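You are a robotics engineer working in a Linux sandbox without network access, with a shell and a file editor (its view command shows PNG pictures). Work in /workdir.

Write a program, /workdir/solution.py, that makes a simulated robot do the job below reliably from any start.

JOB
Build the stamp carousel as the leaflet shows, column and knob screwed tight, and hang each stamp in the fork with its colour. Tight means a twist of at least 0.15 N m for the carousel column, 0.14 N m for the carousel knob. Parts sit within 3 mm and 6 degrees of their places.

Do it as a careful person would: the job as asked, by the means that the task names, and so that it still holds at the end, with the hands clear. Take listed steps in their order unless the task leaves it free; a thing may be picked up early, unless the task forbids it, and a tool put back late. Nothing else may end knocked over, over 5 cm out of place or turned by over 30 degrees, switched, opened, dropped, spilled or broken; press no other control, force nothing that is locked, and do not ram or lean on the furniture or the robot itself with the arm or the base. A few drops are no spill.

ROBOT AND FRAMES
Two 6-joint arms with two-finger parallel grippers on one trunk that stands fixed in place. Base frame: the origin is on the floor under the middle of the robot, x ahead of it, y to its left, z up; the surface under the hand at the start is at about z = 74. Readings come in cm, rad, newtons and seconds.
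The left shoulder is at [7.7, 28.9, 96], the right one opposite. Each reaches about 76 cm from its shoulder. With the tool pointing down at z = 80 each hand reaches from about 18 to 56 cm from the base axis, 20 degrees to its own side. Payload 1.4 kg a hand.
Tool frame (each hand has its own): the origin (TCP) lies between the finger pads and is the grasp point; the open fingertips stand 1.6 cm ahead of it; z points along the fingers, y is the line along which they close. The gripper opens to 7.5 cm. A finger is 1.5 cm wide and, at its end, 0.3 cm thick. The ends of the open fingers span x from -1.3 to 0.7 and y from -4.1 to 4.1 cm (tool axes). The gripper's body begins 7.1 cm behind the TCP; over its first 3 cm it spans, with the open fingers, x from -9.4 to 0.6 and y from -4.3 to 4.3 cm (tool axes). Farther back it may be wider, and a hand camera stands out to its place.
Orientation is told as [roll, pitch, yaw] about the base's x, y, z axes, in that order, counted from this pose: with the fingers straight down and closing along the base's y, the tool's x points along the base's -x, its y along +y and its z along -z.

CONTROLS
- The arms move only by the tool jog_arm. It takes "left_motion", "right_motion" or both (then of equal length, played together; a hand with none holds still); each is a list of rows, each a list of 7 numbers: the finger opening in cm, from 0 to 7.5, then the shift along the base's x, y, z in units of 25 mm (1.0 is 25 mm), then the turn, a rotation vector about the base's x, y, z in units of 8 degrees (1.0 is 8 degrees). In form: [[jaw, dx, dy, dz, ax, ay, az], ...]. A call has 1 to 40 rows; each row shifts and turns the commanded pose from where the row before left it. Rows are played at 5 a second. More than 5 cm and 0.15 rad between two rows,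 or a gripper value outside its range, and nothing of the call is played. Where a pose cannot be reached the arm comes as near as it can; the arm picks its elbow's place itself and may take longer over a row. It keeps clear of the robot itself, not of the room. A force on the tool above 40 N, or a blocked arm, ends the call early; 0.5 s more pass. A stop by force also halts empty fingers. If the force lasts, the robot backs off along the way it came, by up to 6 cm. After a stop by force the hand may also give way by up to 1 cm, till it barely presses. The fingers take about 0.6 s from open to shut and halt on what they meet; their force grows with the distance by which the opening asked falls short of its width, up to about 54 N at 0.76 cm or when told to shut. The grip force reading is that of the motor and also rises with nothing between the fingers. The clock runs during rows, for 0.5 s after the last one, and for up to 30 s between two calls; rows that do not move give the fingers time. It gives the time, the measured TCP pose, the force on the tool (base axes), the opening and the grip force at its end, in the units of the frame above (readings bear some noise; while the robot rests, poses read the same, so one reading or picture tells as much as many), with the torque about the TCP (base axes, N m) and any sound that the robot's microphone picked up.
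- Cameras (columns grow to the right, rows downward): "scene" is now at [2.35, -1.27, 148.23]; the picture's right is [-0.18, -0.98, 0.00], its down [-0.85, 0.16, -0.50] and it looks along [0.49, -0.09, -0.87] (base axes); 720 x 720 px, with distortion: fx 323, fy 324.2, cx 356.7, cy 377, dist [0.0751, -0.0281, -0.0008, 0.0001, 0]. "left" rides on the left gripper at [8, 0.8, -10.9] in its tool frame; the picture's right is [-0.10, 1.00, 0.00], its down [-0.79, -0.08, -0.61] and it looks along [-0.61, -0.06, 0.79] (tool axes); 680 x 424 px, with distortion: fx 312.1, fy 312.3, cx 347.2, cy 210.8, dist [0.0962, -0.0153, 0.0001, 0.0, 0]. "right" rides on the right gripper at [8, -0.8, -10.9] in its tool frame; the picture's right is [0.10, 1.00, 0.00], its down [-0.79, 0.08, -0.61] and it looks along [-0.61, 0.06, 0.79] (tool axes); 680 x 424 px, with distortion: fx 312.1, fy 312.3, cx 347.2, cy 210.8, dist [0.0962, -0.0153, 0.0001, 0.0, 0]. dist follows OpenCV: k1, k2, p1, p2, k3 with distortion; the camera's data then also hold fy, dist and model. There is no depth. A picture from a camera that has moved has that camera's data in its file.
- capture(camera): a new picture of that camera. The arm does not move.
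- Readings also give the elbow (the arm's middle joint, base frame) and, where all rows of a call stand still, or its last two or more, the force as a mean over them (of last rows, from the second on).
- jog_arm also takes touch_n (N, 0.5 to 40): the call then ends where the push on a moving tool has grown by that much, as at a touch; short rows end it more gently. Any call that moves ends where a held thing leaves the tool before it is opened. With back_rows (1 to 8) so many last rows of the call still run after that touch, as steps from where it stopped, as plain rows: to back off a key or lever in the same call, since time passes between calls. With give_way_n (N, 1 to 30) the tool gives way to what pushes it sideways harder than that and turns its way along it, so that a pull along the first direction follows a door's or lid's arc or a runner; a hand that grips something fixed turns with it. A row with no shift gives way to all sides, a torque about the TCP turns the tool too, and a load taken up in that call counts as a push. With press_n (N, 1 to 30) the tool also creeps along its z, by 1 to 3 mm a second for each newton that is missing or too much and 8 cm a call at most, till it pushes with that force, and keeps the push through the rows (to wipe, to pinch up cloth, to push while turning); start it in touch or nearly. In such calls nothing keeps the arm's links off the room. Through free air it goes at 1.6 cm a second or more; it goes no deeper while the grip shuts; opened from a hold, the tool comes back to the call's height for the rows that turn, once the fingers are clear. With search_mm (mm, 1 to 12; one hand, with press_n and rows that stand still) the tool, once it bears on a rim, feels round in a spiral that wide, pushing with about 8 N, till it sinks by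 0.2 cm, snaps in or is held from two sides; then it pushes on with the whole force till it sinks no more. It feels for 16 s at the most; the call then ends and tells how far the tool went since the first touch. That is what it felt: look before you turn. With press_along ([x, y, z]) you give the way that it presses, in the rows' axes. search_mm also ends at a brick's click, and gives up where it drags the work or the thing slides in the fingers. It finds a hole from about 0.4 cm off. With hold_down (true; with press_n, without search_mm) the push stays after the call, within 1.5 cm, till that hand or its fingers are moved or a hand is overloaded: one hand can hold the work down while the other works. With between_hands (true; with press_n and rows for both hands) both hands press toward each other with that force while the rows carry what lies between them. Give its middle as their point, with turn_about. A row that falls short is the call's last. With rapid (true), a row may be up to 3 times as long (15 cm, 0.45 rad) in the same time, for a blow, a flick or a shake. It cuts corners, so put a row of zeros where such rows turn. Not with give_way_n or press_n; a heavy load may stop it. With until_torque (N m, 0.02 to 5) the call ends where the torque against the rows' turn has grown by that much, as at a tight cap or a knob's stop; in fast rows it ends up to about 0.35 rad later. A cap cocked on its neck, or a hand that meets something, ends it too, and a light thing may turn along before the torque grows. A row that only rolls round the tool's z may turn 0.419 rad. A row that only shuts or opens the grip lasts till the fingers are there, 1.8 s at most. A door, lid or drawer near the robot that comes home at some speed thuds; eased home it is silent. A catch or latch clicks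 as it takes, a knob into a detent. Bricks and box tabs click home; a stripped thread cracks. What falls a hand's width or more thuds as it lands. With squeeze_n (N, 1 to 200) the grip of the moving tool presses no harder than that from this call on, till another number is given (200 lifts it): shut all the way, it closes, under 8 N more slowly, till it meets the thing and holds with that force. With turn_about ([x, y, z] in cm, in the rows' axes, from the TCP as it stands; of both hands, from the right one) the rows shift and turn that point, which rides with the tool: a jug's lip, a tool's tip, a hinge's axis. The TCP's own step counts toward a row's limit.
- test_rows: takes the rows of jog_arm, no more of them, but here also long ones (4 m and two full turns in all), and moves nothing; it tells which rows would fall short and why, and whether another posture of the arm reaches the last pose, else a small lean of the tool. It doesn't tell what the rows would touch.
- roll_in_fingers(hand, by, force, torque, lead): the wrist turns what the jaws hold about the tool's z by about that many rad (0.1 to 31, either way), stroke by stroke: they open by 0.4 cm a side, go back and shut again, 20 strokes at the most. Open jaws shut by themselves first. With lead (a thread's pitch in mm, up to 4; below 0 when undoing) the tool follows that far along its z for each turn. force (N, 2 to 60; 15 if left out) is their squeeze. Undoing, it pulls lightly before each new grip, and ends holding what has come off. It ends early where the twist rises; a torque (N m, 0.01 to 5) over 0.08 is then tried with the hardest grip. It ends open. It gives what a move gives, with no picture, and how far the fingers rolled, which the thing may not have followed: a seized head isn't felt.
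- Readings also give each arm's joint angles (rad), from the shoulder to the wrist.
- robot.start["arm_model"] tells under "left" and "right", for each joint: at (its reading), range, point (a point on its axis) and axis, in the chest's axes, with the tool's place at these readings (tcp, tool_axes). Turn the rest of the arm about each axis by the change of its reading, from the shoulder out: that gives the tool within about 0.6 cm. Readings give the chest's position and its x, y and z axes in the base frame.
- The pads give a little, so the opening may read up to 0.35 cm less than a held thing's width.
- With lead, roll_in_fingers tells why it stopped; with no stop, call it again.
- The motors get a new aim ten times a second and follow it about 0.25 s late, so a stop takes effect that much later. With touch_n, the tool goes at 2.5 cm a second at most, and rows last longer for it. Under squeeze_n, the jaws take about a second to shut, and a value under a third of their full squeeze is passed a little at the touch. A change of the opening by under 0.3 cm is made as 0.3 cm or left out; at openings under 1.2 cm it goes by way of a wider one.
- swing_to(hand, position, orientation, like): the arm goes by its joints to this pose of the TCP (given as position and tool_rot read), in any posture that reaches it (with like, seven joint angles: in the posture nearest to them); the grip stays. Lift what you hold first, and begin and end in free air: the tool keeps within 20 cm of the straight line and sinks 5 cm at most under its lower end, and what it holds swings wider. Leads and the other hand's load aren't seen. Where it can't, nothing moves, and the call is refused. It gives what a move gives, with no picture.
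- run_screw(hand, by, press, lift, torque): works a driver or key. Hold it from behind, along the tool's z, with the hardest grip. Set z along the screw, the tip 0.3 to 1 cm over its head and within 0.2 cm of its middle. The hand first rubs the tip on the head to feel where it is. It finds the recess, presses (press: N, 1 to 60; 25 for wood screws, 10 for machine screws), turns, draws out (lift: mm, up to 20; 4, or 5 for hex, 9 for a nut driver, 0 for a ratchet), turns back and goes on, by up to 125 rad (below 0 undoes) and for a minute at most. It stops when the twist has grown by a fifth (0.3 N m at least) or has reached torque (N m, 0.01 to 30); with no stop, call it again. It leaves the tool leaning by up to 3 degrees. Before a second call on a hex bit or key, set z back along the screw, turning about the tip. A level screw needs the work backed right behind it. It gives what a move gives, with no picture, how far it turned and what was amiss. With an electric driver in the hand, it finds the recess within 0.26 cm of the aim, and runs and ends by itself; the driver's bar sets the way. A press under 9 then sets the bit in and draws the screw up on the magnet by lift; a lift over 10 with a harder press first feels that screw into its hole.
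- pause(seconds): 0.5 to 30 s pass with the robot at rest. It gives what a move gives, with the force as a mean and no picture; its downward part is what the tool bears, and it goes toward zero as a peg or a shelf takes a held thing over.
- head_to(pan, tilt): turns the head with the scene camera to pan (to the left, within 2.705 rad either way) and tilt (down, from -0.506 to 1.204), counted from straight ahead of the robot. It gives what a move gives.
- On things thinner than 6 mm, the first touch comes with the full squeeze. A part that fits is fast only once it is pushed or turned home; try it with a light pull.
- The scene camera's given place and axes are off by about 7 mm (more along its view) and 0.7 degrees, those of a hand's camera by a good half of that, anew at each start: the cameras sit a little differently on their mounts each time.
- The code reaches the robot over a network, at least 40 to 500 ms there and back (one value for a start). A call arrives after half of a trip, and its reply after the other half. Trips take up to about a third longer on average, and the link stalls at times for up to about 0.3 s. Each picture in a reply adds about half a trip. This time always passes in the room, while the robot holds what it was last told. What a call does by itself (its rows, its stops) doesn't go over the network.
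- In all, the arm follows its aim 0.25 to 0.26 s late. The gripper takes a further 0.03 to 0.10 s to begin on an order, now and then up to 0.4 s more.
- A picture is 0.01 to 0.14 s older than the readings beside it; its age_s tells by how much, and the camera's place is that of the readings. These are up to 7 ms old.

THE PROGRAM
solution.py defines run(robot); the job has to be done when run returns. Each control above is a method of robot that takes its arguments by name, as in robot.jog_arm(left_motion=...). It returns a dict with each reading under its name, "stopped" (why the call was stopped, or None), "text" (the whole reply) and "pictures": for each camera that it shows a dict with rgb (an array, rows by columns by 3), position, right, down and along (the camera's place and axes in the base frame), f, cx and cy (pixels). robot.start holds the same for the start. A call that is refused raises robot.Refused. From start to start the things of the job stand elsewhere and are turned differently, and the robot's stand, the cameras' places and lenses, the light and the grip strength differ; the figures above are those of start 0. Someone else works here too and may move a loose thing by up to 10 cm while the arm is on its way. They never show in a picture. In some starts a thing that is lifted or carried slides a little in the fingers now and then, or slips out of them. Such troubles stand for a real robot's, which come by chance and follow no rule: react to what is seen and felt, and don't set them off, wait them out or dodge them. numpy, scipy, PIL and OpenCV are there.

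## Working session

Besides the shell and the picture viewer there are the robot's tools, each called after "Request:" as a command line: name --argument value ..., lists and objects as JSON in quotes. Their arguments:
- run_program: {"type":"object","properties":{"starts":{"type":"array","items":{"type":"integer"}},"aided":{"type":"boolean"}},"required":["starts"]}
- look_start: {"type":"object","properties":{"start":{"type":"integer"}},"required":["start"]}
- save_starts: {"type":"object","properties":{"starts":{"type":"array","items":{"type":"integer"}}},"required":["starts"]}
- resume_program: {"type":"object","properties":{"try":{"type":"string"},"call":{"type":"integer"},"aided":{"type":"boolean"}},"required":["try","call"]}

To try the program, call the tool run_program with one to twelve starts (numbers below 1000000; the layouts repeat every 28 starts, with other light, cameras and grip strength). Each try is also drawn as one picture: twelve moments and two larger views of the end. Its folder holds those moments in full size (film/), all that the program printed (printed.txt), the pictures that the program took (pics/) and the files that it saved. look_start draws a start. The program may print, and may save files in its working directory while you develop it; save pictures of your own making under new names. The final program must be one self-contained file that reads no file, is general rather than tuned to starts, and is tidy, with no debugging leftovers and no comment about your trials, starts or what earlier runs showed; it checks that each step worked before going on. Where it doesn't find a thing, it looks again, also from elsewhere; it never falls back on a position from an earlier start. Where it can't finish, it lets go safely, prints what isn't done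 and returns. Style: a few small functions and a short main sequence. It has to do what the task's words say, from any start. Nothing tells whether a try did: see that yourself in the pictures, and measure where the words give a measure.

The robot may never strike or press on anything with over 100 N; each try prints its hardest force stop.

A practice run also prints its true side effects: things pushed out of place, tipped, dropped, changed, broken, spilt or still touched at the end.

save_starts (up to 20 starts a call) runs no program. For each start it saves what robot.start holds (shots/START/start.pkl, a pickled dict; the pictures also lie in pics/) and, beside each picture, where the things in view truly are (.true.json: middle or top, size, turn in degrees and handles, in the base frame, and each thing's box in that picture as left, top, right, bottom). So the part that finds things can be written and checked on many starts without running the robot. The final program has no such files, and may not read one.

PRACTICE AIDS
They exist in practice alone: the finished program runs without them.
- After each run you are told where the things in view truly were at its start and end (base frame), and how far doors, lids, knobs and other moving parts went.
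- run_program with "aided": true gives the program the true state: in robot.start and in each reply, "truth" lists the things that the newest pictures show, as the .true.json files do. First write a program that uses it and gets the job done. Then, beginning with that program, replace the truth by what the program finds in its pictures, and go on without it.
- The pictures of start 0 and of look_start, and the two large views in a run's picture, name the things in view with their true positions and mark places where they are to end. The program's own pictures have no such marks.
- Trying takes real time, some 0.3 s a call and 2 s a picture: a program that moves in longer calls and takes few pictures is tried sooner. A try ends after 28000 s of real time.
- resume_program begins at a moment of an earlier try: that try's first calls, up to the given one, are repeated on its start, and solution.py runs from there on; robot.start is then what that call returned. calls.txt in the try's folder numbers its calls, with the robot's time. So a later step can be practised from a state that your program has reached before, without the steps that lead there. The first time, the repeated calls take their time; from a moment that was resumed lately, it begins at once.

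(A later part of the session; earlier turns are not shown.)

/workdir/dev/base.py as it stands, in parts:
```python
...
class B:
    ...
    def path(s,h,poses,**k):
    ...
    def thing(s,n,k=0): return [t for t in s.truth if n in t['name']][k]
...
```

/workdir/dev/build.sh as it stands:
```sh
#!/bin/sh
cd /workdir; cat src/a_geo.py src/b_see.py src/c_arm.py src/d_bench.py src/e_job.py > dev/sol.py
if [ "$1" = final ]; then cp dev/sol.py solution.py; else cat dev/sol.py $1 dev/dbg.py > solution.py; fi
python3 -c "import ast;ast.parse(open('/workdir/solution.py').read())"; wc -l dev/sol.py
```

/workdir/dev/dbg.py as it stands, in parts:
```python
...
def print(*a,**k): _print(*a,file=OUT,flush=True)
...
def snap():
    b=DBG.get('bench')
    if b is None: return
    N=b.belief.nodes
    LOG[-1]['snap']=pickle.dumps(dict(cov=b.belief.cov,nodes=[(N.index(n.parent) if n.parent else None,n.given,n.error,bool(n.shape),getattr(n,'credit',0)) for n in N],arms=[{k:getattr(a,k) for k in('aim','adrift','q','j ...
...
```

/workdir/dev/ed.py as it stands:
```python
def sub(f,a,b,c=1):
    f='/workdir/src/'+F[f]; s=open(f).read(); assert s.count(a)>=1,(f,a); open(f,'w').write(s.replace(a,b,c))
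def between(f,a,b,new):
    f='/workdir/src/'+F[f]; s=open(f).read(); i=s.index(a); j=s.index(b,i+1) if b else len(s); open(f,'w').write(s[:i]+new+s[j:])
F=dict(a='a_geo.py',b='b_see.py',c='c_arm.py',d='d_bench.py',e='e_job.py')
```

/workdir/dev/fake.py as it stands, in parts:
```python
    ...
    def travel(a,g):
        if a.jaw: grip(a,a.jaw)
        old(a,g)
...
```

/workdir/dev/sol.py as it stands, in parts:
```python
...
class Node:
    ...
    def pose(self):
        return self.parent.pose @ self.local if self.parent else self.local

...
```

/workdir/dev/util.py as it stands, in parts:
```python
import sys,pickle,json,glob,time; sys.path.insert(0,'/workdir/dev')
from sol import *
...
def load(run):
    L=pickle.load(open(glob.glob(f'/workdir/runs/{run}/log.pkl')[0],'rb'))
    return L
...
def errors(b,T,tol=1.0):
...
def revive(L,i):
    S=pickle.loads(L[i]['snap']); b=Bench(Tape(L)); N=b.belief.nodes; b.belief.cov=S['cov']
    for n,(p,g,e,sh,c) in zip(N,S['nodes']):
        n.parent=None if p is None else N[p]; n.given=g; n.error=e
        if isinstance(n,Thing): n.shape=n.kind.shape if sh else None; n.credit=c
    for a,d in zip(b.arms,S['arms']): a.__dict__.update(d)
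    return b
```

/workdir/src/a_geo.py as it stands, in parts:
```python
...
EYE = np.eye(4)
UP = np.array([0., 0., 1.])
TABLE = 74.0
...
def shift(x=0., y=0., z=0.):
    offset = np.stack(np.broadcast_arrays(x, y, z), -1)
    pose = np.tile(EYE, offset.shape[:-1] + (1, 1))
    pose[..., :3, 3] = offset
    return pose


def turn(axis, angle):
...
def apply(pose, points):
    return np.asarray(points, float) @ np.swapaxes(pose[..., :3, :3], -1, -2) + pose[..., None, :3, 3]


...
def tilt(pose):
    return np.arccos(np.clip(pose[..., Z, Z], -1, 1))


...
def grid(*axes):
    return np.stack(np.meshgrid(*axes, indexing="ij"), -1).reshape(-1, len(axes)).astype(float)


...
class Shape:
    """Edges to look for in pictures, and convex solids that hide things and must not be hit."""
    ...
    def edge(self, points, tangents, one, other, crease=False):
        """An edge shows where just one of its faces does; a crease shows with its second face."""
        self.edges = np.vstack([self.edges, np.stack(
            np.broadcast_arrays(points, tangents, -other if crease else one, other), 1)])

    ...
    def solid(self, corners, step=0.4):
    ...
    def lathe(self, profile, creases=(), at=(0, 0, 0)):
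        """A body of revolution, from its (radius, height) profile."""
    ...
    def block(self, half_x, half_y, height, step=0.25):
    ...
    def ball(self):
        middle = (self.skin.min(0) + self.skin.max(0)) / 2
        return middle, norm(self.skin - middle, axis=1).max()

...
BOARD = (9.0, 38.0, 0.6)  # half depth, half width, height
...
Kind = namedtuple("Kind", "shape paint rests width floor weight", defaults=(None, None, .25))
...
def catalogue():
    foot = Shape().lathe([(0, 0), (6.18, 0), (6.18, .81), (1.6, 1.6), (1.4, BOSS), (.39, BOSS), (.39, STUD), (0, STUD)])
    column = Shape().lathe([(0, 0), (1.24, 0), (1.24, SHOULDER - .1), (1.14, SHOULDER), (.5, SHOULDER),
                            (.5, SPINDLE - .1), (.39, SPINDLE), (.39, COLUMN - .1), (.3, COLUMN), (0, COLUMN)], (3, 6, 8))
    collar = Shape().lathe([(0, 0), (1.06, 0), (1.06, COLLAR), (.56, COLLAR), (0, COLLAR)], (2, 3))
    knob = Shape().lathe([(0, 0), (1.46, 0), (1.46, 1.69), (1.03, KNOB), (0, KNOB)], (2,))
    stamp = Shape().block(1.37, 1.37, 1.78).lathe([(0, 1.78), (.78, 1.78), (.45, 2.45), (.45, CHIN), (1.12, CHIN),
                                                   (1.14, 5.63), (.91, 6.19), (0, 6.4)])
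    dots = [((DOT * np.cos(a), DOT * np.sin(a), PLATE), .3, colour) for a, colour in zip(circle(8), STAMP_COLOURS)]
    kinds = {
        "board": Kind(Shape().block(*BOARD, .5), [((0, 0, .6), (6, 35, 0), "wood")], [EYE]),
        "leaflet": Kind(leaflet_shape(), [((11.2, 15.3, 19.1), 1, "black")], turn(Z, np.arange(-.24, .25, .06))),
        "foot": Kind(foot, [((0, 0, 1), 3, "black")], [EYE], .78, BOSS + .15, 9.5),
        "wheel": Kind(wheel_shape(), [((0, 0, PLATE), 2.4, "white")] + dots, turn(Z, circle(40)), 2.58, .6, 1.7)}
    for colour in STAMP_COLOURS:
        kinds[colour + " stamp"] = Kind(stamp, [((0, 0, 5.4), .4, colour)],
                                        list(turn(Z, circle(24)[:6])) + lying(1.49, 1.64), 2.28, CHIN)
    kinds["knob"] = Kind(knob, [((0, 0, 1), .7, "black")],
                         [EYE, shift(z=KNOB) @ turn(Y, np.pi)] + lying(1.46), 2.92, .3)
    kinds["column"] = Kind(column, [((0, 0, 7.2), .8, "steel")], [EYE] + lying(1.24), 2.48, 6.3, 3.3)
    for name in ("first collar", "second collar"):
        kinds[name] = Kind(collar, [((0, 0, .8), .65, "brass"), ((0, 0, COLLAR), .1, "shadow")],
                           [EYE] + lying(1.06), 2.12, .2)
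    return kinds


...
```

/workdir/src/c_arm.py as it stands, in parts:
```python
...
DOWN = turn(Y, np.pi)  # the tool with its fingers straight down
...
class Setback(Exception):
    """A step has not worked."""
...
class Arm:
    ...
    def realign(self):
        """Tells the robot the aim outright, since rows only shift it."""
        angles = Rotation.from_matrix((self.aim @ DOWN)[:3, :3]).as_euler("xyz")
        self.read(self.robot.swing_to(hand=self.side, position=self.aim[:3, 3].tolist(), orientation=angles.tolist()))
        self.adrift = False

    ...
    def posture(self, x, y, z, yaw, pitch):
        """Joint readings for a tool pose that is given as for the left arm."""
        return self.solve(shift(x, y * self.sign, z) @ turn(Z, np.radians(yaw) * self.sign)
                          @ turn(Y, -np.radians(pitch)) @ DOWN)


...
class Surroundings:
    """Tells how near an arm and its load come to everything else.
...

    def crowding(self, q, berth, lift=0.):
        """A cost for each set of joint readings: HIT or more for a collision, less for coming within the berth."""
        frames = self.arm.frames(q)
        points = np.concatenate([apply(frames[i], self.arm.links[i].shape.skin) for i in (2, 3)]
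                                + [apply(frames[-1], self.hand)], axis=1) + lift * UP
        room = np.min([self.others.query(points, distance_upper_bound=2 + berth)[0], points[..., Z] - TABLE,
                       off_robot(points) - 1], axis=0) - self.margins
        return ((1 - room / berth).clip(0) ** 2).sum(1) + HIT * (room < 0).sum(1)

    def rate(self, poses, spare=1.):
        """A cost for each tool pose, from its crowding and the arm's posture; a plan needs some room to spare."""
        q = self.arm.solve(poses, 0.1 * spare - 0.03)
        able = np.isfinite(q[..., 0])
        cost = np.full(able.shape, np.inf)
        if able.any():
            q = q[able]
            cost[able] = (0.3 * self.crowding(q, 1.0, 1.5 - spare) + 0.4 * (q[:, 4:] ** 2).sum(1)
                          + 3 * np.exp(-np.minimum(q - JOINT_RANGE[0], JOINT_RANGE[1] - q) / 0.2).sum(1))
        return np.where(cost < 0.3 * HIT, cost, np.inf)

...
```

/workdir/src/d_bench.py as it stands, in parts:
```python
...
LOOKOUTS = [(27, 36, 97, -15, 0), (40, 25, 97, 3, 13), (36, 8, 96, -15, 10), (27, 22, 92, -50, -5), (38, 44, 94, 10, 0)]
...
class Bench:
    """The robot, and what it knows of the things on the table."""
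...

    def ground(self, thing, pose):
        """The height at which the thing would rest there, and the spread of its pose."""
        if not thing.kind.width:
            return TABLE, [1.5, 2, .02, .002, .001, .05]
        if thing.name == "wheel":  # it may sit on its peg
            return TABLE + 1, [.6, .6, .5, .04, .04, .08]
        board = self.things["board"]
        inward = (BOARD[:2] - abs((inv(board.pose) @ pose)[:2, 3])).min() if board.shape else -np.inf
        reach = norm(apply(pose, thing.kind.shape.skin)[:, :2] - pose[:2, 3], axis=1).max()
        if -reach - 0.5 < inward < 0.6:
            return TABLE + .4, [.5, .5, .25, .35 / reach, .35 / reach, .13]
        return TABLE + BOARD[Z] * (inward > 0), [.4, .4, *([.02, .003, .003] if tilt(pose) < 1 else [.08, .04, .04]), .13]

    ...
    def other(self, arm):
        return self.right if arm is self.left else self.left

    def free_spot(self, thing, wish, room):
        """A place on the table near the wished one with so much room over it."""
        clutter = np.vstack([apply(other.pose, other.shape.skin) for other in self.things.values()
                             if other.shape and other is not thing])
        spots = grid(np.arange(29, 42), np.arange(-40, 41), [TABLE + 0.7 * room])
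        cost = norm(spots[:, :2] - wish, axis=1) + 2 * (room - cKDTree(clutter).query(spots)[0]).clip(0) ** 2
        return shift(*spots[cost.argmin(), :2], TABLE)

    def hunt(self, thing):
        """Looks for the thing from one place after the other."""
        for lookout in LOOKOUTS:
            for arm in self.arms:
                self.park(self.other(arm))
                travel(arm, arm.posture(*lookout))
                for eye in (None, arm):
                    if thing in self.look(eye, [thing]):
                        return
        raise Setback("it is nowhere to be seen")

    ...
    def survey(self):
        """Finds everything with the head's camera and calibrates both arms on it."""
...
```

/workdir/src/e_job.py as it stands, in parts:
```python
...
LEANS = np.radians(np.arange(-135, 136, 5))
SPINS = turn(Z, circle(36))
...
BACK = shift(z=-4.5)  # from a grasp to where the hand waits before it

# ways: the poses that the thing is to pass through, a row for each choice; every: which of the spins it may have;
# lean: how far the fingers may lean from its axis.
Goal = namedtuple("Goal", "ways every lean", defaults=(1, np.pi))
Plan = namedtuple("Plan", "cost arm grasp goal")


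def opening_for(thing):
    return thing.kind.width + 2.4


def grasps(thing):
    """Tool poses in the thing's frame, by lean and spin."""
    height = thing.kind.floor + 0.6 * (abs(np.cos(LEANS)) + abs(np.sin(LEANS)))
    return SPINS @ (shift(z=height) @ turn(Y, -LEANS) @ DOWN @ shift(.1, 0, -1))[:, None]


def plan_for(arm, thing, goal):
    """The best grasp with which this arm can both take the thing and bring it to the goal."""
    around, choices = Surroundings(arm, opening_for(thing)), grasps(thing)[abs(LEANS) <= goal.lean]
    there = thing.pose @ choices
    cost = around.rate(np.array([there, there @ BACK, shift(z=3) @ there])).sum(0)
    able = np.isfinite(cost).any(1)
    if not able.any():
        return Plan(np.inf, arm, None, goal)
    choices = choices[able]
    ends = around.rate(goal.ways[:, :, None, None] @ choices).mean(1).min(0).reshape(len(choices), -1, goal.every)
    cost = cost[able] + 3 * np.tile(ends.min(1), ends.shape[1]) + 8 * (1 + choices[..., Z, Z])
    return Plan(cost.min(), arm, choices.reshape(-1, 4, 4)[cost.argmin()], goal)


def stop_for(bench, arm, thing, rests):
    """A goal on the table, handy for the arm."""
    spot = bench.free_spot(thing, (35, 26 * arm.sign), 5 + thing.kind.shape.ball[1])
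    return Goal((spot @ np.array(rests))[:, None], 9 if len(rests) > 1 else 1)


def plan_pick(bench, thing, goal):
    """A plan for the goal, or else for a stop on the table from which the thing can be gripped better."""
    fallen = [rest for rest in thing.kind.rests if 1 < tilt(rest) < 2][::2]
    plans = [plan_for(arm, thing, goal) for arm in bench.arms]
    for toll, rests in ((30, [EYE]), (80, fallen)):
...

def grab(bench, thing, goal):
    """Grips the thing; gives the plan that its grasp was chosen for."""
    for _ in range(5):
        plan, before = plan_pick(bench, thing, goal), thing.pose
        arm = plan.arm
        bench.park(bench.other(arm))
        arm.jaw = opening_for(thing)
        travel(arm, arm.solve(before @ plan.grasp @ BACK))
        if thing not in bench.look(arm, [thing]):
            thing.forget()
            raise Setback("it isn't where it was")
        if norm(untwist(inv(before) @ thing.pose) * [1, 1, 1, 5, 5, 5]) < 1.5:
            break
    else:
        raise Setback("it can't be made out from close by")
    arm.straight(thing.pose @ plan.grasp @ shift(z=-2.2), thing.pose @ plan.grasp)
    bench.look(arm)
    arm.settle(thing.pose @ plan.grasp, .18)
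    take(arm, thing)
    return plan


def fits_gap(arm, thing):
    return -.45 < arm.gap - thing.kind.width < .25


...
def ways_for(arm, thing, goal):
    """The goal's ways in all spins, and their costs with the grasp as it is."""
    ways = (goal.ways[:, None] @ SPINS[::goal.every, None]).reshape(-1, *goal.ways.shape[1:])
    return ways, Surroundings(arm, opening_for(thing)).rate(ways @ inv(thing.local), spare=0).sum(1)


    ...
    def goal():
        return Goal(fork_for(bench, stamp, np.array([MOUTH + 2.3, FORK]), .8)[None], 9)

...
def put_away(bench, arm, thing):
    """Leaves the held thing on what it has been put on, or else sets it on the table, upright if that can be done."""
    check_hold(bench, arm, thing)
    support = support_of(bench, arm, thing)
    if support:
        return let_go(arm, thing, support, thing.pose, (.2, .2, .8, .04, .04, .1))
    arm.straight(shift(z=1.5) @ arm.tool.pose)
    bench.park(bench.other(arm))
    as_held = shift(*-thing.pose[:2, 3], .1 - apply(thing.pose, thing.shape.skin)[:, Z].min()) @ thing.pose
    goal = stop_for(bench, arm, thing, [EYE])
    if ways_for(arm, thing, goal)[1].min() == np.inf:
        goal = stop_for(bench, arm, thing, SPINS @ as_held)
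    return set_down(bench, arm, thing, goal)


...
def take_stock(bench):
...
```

```bash
cd /workdir/dev; cat > /tmp/e3.py <<'E'
import sys; sys.path.insert(0,'/workdir/dev')
from ed import *
sub('a','''        "board": Kind(Shape().block(*BOARD, .5), [''','''        "board": Kind(board, [''')
sub('a','''    foot = Shape().lathe(''','''    board = Shape().block(*BOARD, .5).solid(grid((-1, 1), (16, 18), (.6, 2.4)))  # with the wheel's peg
    foot = Shape().lathe(''')
sub('d','''    def ground(self''','''    def on_board(self, points):
        """How far the points lie within the board's edge."""
        board = self.things["board"]
        return (BOARD[:2] - abs(apply(inv(board.pose), points)[:, :2])).min(1) - (0 if board.shape else np.inf)

    def ground(self''')
sub('d','''        board = self.things["board"]
        inward = (BOARD[:2] - abs((inv(board.pose) @ pose)[:2, 3])).min() if board.shape else -np.inf
''','''        inward = self.on_board([pose[:3, 3]])[0]
''')
between('d','    def free_spot(','    def hunt(','''    def free_spot(self, thing, wish, room):
        """A level place near the wished one with so much room over it."""
        clutter = np.vstack([apply(other.pose, other.shape.skin) for other in self.things.values()
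                             if other.shape and other is not thing])
        spots = grid(np.arange(29, 60), np.arange(-42, 43), [TABLE])
        inward = self.on_board(spots)
        clear = np.minimum(cKDTree(clutter[clutter[:, Z] > TABLE + 1, :2]).query(spots[:, :2])[0], abs(inward) + 3)
        best = (norm(spots[:, :2] - wish, axis=1) + 2 * (room - clear).clip(0) ** 2).argmin()
        return shift(*spots[best] + UP * BOARD[Z] * (inward[best] > 0))

''')
between('e','# ways: the poses','def grab(','''# ways: the poses that the thing is to pass through, a row for each choice; every: which of the spins it may have;
# lean: how far the fingers may lean from its axis; tolls: what is still to be paid after each way.
Goal = namedtuple("Goal", "ways every lean tolls", defaults=(1, np.pi, (0,)))
Plan = namedtuple("Plan", "cost arm grasp goal")
REGRIP = 25  # the cost of setting a thing down and taking it anew


def opening_for(thing):
    return thing.kind.width + 2.4


def grasps(thing, lean):
    """Tool poses in the thing's frame, by lean and spin; a stamp that lies may be taken squarely by its block."""
    def reaching(floor, leans, spins):
        height = floor + 0.6 * (abs(np.cos(leans)) + abs(np.sin(leans)))
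        return spins @ (shift(z=height) @ turn(Y, -leans) @ DOWN @ shift(.1, 0, -1))[:, None]

    leans = LEANS[abs(LEANS) <= lean]
    return np.vstack([reaching(thing.kind.floor, leans, SPINS),
                      reaching(.1, leans[(abs(leans) > 1.6) & ("stamp" in thing.name)], SPINS[::9].repeat(9, 0))])


def plan_for(arm, thing, start, goal):
    """The best grasp with which this arm can both take the thing at the start and bring it to the goal."""
    around, choices = Surroundings(arm, opening_for(thing)), grasps(thing, goal.lean)
    there = start @ choices
    cost = around.rate(np.array([there, there @ BACK, shift(z=3) @ there])).sum(0)
    able = np.isfinite(cost).any(1)
    if not able.any():
        return Plan(np.inf, arm, None, goal)
    choices = choices[able]
    ends = 3 * around.rate(goal.ways[:, :, None, None] @ choices).mean(1) + np.reshape(goal.tolls, (-1, 1, 1))
    ends = ends.min(0).reshape(len(choices), -1, goal.every)
    cost = cost[able] + np.tile(ends.min(1), ends.shape[1]) + 8 * (1 + choices[..., Z, Z])
    return Plan(cost.min(), arm, choices.reshape(-1, 4, 4)[cost.argmin()], goal)


def cheapest(bench, thing, start, goals):
    return min((plan_for(arm, thing, start, goal) for arm in bench.arms for goal in goals), key=lambda plan: plan.cost)


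def stops(bench, thing, rests):
    """A goal made of the rests at two free places on the thing's side of the table."""
    side = np.copysign(26, thing.pose[Y, 3])
    spots = [bench.free_spot(thing, (ahead, side), 5 + thing.kind.shape.ball[1]) for ahead in (35, 52)]
    return Goal(np.array([[spot @ rest] for spot in spots for rest in rests]), 9 if len(rests) > 1 else 1)


def plan_pick(bench, thing, goal):
    """A plan for the goal, or else for a stop on the table, upright or lying, from which the goal is nearer."""
    goals = [goal]
    best = cheapest(bench, thing, thing.pose, goals)
    for rests in ([EYE], [rest for rest in thing.kind.rests if 1 < tilt(rest) < 2][::2]):
        if rests and not thing.parent and best.cost > 15 + REGRIP * len(goals):
            stop = stops(bench, thing, rests)
            goals.append(stop._replace(tolls=[REGRIP + cheapest(bench, thing, way[0], goals).cost for way in stop.ways]))
            best = cheapest(bench, thing, thing.pose, goals)
    if best.cost == np.inf:
        raise Setback("no hand can get at it")
    return best


''')
sub('e','return -.45 < arm.gap - thing.kind.width < .25','return -.45 < arm.gap - thing.kind.width < (.6 if "stamp" in thing.name else .25)')
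sub('e','''    return ways, Surroundings(arm, opening_for(thing)).rate(ways @ inv(thing.local), spare=0).sum(1)
''','''    cost = Surroundings(arm, opening_for(thing)).rate(ways @ inv(thing.local), spare=0)
    return ways, 3 * cost.mean(1) + np.repeat(goal.tolls, len(ways) // len(goal.tolls))
''')
sub('e','stop_for(bench, arm, thing, [EYE])','stops(bench, thing, [EYE])')
sub('e','stop_for(bench, arm, thing, SPINS @ as_held)','stops(bench, thing, SPINS @ as_held)')
E
python3 /tmp/e3.py; cat > x5.py <<'E'


def run(robot):
    bench = Bench(robot); bench.survey(); take_stock(bench); snap()
    a=bench.right; g=a.posture(*LOOKOUTS[0])
    def err(): travel(a,a.posture(*LOOKOUTS[1])); travel(a,g); _print(np.degrees(a.q-g).round(1),end=' ')
    err(); a.aim=shift(1,.5,-.7)@a.aim; err(); a.realign(); err()
E
./build.sh dev/x5.py; (OMP_NUM_THREADS=1 python3 fake.py 019_start{1,4}  > /tmp/f1 2>&1 & OMP_NUM_THREADS=1 python3 fake.py 019_start3 009_start10 > /tmp/f2 2>&1; wait); cat /tmp/f1 /tmp/f2 | cut -c1-700
```

```text
1455 dev/sol.py
start1 [33. -6.] 191s |foot L20 stop |colu R0 R0 |firs R19 |whee L19 |seco R9 |knob R25 stop R0 R0 |red  L9 |oran R9 |yell R25 |gree L19 |teal L25 |blue R42 stop !it sits badly [63, -29, 79] stop |blue R22 stop R33 stop R19 |purp R14 |pink R19
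start4 [33. -6.] 98s |foot L25 stop |colu R0 R0 |firs R24 |whee L24 |seco R20 |knob R28 stop R0 R0 |red  L20 |oran R14 |yell L29 |gree L10 stop L38 |teal L19 |blue R20 |purp R15 |pink R24
start3 [33. -6.] 142s |foot L25 stop |colu R0 R0 |firs R19 |whee L20 |seco R14 |knob R0 R0 |red  L19 |oran R9 |yell L29 |gree R25 |teal L19 |blue R41 stop R38 stop R9 |purp R14 |pink R19
start10 [33. -6.] 276s |foot R30 stop |colu R0 R0 |firs R24 |whee L29 |seco R19 |knob R34 stop R0 R0 |red  R44 CLIP3 |oran R14 |yell L34 |gree L25 |teal L24 |blue !no hand can ge[67, -19, 76] |blue !no hand can ge[67, -19, 76] |purp R15 |pink R15 |blue R41 stop R30 stop R19
```

Request:
run_program --starts '[14,19,26,27]' --aided true

```text
start 14: the program ran to its end; ended at 58 s after 20 calls; force stops 0; side effects: none; picture: runs/020_start14/film.png
truly, at the start (base frame, cm): carousel foot middle [51.0, -4.0, 76.3], turned -90.0 degrees; brass collar middle [54.2, -32.9, 75.2], turned -33.0 degrees; brass collar middle [44.9, -26.9, 75.2], turned -142.0 degrees; red handled stamp middle [37.7, 13.3, 77.2], turned -91.0 degrees; orange handled stamp middle [45.9, -33.0, 77.8], turned 153.0 degrees; yellow handled stamp middle [53.0, 25.5, 77.8], turned -90.0 degrees; green handled stamp middle [36.4, 20.4, 77.2], turned 40.0 degrees; teal handled stamp middle [53.0, 31.0, 77.8], turned -90.0 degrees; blue handled stamp middle [66.7, -29.1, 75.3], turned -103.0 degrees; purple handled stamp middle [46.1, -47.4, 75.3], turned -77.0 degrees; pink handled stamp middle [58.8, -20.1, 77.8], turned -160.0 degrees; carousel wheel middle [51.0, 13.0, 76.5], turned -90.0 degrees; carousel column middle [47.0, -15.5, 81.4], turned -90.0 degrees; carousel knob middle [61.0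, -44.3, 75.0], turned -146.0 degrees; stamp board middle [51.0, -4.0, 75.2], turned -90.0 degrees
truly, at the end (base frame, cm): carousel foot middle [51.0, -4.0, 76.3], turned -90.0 degrees; brass collar middle [54.2, -32.9, 75.2], turned -33.0 degrees; brass collar middle [44.9, -26.9, 75.2], turned -142.0 degrees; red handled stamp middle [37.7, 13.3, 77.2], turned -91.0 degrees; orange handled stamp middle [45.9, -33.0, 77.8], turned 153.0 degrees; yellow handled stamp middle [53.0, 25.5, 77.8], turned -90.0 degrees; green handled stamp middle [36.4, 20.4, 77.2], turned 40.0 degrees; teal handled stamp middle [53.0, 31.0, 77.8], turned -90.0 degrees; blue handled stamp middle [66.7, -29.1, 75.3], turned -103.0 degrees; purple handled stamp middle [46.1, -47.4, 75.3], turned -77.0 degrees; pink handled stamp middle [58.8, -20.1, 77.8], turned -160.0 degrees; carousel wheel middle [51.0, 13.0, 76.5], turned -90.0 degrees; carousel column middle [47.0, -15.5, 81.4], turned -90.0 degrees; carousel knob middle [61.0, -44.3, 75.0], turned -146.0 degrees
[-0.1 -0.6  0.3  0.1  0.1  0.5] [-1.7 -2.5  0.2  2.1  0.2 -1.3] [-0.2 -0.6  0.3  0.1  0.1  0.2]

start 19: the program ran to its end; ended at 47 s after 20 calls; force stops 0; side effects: none; picture: runs/020_start19/film.png
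truly, at the start (base frame, cm): carousel foot middle [56.0, 6.0, 76.3], turned -90.0 degrees; brass collar middle [57.2, -35.9, 74.6], turned 104.0 degrees; brass collar middle [52.0, -12.5, 75.2], turned -90.0 degrees; red handled stamp middle [39.0, 24.1, 77.2], turned 157.0 degrees; orange handled stamp middle [47.1, -16.2, 77.8], turned -134.0 degrees; yellow handled stamp middle [58.7, 37.4, 77.8], turned 21.0 degrees; green handled stamp middle [41.0, 43.5, 75.3], turned 168.0 degrees; teal handled stamp middle [60.6, 50.8, 75.3], turned 81.0 degrees; blue handled stamp middle [54.4, -20.1, 77.8], turned 92.0 degrees; purple handled stamp middle [47.7, -28.1, 77.8], turned 145.0 degrees; pink handled stamp middle [52.5, -35.7, 77.2], turned -92.0 degrees; carousel wheel middle [56.0, 23.0, 76.5], turned -90.0 degrees; carousel column middle [52.0, -5.5, 81.4], turned -90.0 degrees; carousel knob middle [68.6, -23.6, 75.0], turned -165.0 degrees; stamp board middle [56.0, 6.0, 75.2], turned -90.0 degrees
truly, at the end (base frame, cm): carousel foot middle [56.0, 6.0, 76.3], turned -90.0 degrees; brass collar middle [57.2, -35.9, 74.6], turned 104.0 degrees; brass collar middle [52.0, -12.5, 75.2], turned -90.0 degrees; red handled stamp middle [39.0, 24.1, 77.2], turned 157.0 degrees; orange handled stamp middle [47.1, -16.2, 77.8], turned -134.0 degrees; yellow handled stamp middle [58.7, 37.4, 77.8], turned 21.0 degrees; green handled stamp middle [41.0, 43.5, 75.3], turned 168.0 degrees; teal handled stamp middle [60.6, 50.8, 75.3], turned 81.0 degrees; blue handled stamp middle [54.4, -20.1, 77.8], turned 92.0 degrees; purple handled stamp middle [47.7, -28.1, 77.8], turned 145.0 degrees; pink handled stamp middle [52.5, -35.7, 77.2], turned -92.0 degrees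; carousel wheel middle [56.0, 23.0, 76.5], turned -90.0 degrees; carousel column middle [52.0, -5.5, 81.4], turned -90.0 degrees; carousel knob middle [68.6, -23.6, 75.0], turned -165.0 degrees
[-0.3  0.  -0.4  0.1  0.   0. ] [-1.7 -2.6  0.6  1.5 -0.1 -1.5] [-0.2 -0.  -0.4  0.1  0.   0.3]

start 26: the program ran to its end; ended at 52 s after 20 calls; force stops 0; side effects: none; picture: runs/020_start26/film.png
truly, at the start (base frame, cm): carousel foot middle [51.0, -4.0, 76.3], turned -90.0 degrees; brass collar middle [52.0, -45.4, 74.6], turned 14.0 degrees; brass collar middle [47.0, -22.5, 75.2], turned -90.0 degrees; red handled stamp middle [26.2, 20.9, 77.2], turned -10.0 degrees; orange handled stamp middle [43.7, -27.7, 77.8], turned 166.0 degrees; yellow handled stamp middle [48.2, 24.8, 77.8], turned -141.0 degrees; green handled stamp middle [38.7, 14.0, 77.2], turned -96.0 degrees; teal handled stamp middle [53.9, 32.6, 77.8], turned -7.0 degrees; blue handled stamp middle [59.5, -15.6, 77.8], turned -60.0 degrees; purple handled stamp middle [42.2, -36.2, 77.8], turned -83.0 degrees; pink handled stamp middle [66.2, -29.9, 75.3], turned 79.0 degrees; carousel wheel middle [51.0, 13.0, 76.5], turned -90.0 degrees; carousel column middle [47.0, -15.5, 81.4], turned -90.0 degrees; carousel knob middle [61.1, -23.1, 75.4], turned -94.0 degrees; stamp board middle [51.0, -4.0, 75.2], turned -90.0 degrees
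truly, at the end (base frame, cm): carousel foot middle [51.0, -4.0, 76.3], turned -90.0 degrees; brass collar middle [52.0, -45.4, 74.6], turned 14.0 degrees; brass collar middle [47.0, -22.5, 75.2], turned -90.0 degrees; red handled stamp middle [26.2, 20.9, 77.2], turned -10.0 degrees; orange handled stamp middle [43.7, -27.7, 77.8], turned 166.0 degrees; yellow handled stamp middle [48.2, 24.8, 77.8], turned -141.0 degrees; green handled stamp middle [38.7, 14.0, 77.2], turned -96.0 degrees; teal handled stamp middle [53.9, 32.6, 77.8], turned -7.0 degrees; blue handled stamp middle [59.5, -15.6, 77.8], turned -60.0 degrees; purple handled stamp middle [42.2, -36.2, 77.8], turned -83.0 degrees; pink handled stamp middle [66.2, -29.9, 75.3], turned 79.0 degrees; carousel wheel middle [51.0, 13.0, 76.5], turned -90.0 degrees; carousel column middle [47.0, -15.5, 81.4], turned -90.0 degrees; carousel knob middle [61.1, -23.1, 75.4], turned -94.0 degrees
[-0.  -0.1 -0.2  0.4  0.1  0.7] [-1.9 -2.1  0.   2.  -0.  -1.3] [-0.3 -0.4  0.   0.3  0.1  0.2]

start 27: the program ran to its end; ended at 54 s after 20 calls; force stops 0; side effects: none; picture: runs/020_start27/film.png
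truly, at the start (base frame, cm): carousel foot middle [51.0, -9.0, 76.3], turned -90.0 degrees; brass collar middle [55.8, -24.0, 75.2], turned 15.0 degrees; brass collar middle [44.2, -32.4, 75.2], turned 53.0 degrees; red handled stamp middle [46.5, 26.0, 77.8], turned -90.0 degrees; orange handled stamp middle [46.5, -39.4, 77.8], turned 24.0 degrees; yellow handled stamp middle [52.4, 24.6, 77.8], turned -72.0 degrees; green handled stamp middle [35.7, 13.4, 77.2], turned 170.0 degrees; teal handled stamp middle [54.0, 31.2, 77.4], turned -21.0 degrees; blue handled stamp middle [61.6, -27.9, 77.2], turned -95.0 degrees; purple handled stamp middle [42.6, -27.1, 77.8], turned -60.0 degrees; pink handled stamp middle [53.9, -52.2, 75.3], turned -145.0 degrees; carousel wheel middle [51.0, 8.0, 76.5], turned -90.0 degrees; carousel column middle [47.0, -20.5, 81.4], turned -90.0 degrees; carousel knob middle [58.0, -19.2, 75.6], turned -37.0 degrees; stamp board middle [51.0, -9.0, 75.2], turned -90.0 degrees
truly, at the end (base frame, cm): carousel foot middle [51.0, -9.0, 76.3], turned -90.0 degrees; brass collar middle [55.8, -24.0, 75.2], turned 15.0 degrees; brass collar middle [44.2, -32.4, 75.2], turned 53.0 degrees; red handled stamp middle [46.5, 26.0, 77.8], turned -90.0 degrees; orange handled stamp middle [46.5, -39.4, 77.8], turned 24.0 degrees; yellow handled stamp middle [52.4, 24.6, 77.8], turned -72.0 degrees; green handled stamp middle [35.7, 13.4, 77.2], turned 170.0 degrees; teal handled stamp middle [54.0, 31.2, 77.4], turned -21.0 degrees; blue handled stamp middle [61.6, -27.9, 77.2], turned -95.0 degrees; purple handled stamp middle [42.6, -27.1, 77.8], turned -60.0 degrees; pink handled stamp middle [53.9, -52.2, 75.3], turned -145.0 degrees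; carousel wheel middle [51.0, 8.0, 76.5], turned -90.0 degrees; carousel column middle [47.0, -20.5, 81.4], turned -90.0 degrees; carousel knob middle [58.0, -19.2, 75.6], turned -37.0 degrees; stamp board middle [51.0, -9.0, 75.2], turned -90.0 degrees
[ 0.1 -0.2 -0.1  0.1  0.1  0.2] [-1.2 -2.3  0.1  2.   0.1 -1.1] [ 0.1 -0.5 -0.3  0.3  0.2  0.2]
```

```bash
cd /workdir/dev; cat > /tmp/e4.py <<'E'
import sys; sys.path.insert(0,'/workdir/dev')
from ed import *
sub('c','def crowding(self, q, berth, lift=0.):','def crowding(self, q, berth, lift=0., strict=1.):')
sub('c','axis=0) - self.margins\n','axis=0) - strict * self.margins\n')
sub('c','self.crowding(q, 1.0, 1.5 - spare)','self.crowding(q, 1.0, 0.5, spare)')
E
python3 /tmp/e4.py; ./build.sh
python3 - <<'E'
from util import *
for s in (14,19,26,27):
    L=load(f'020_start{s}'); b=revive(L,[i for i,e in enumerate(L) if 'snap' in e][0]); T=list({t['name']+str(t['centre'][0]):t for e in L for t in e['reply'].get('truth',[])}.values()); print(s,errors(b,T))
E
(OMP_NUM_THREADS=1 python3 fake.py 020_start{14,19} 019_start1 > /tmp/f1 2>&1 & OMP_NUM_THREADS=1 python3 fake.py 020_start{26,27} > /tmp/f2 2>&1; wait); cat /tmp/f1 /tmp/f2 | cut -c1-700
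```

```text
1455 dev/sol.py
14 
19 
26 
27 
start14 [33. -6.] 239s |foot R20 stop |colu R0 R0 |firs R19 |whee L24 |seco R19 |knob R24 stop R0 R0 |red  L20 |oran R9 |yell L30 |gree L19 |teal L19 |blue R26 stop R33 stop R14 |purp R7 stop R33 stop R14 |pink R19
start19 [33. -6.] 141s |foot L24 stop |colu R25 stop R0 R0 |firs R25 |whee L24 |seco R20 |knob R40 stop R0 R0 |red  L20 |oran R15 |yell L29 |gree L27 stop L38 |teal L42 stop L23 |blue R20 |purp R14 |pink R14
start1 [33. -6.] 112s |foot L20 stop |colu R0 R0 |firs R19 |whee L19 |seco R9 |knob R25 stop R0 R0 |red  L9 |oran R9 |yell R25 |gree L19 |teal L25 |blue R42 stop R33 stop R19 |purp R14 |pink R19
start26 [33. -6.] 133s |foot R25 stop |colu R0 R0 |firs R15 |whee L25 |seco R20 |knob R25 stop R0 R0 |red  R25 |oran R15 |yell L30 |gree L19 |teal L19 |blue R30 |purp R15 |pink R40 stop R33
start27 [33. -6.] 133s |foot R19 stop |colu R0 R0 |firs R14 |whee L24 |seco R19 |knob R0 R0 |red  L25 |oran R14 |yell L29 |gree L20 |teal L16 |blue R25 |purp R10 |pink R12 stop R35
```

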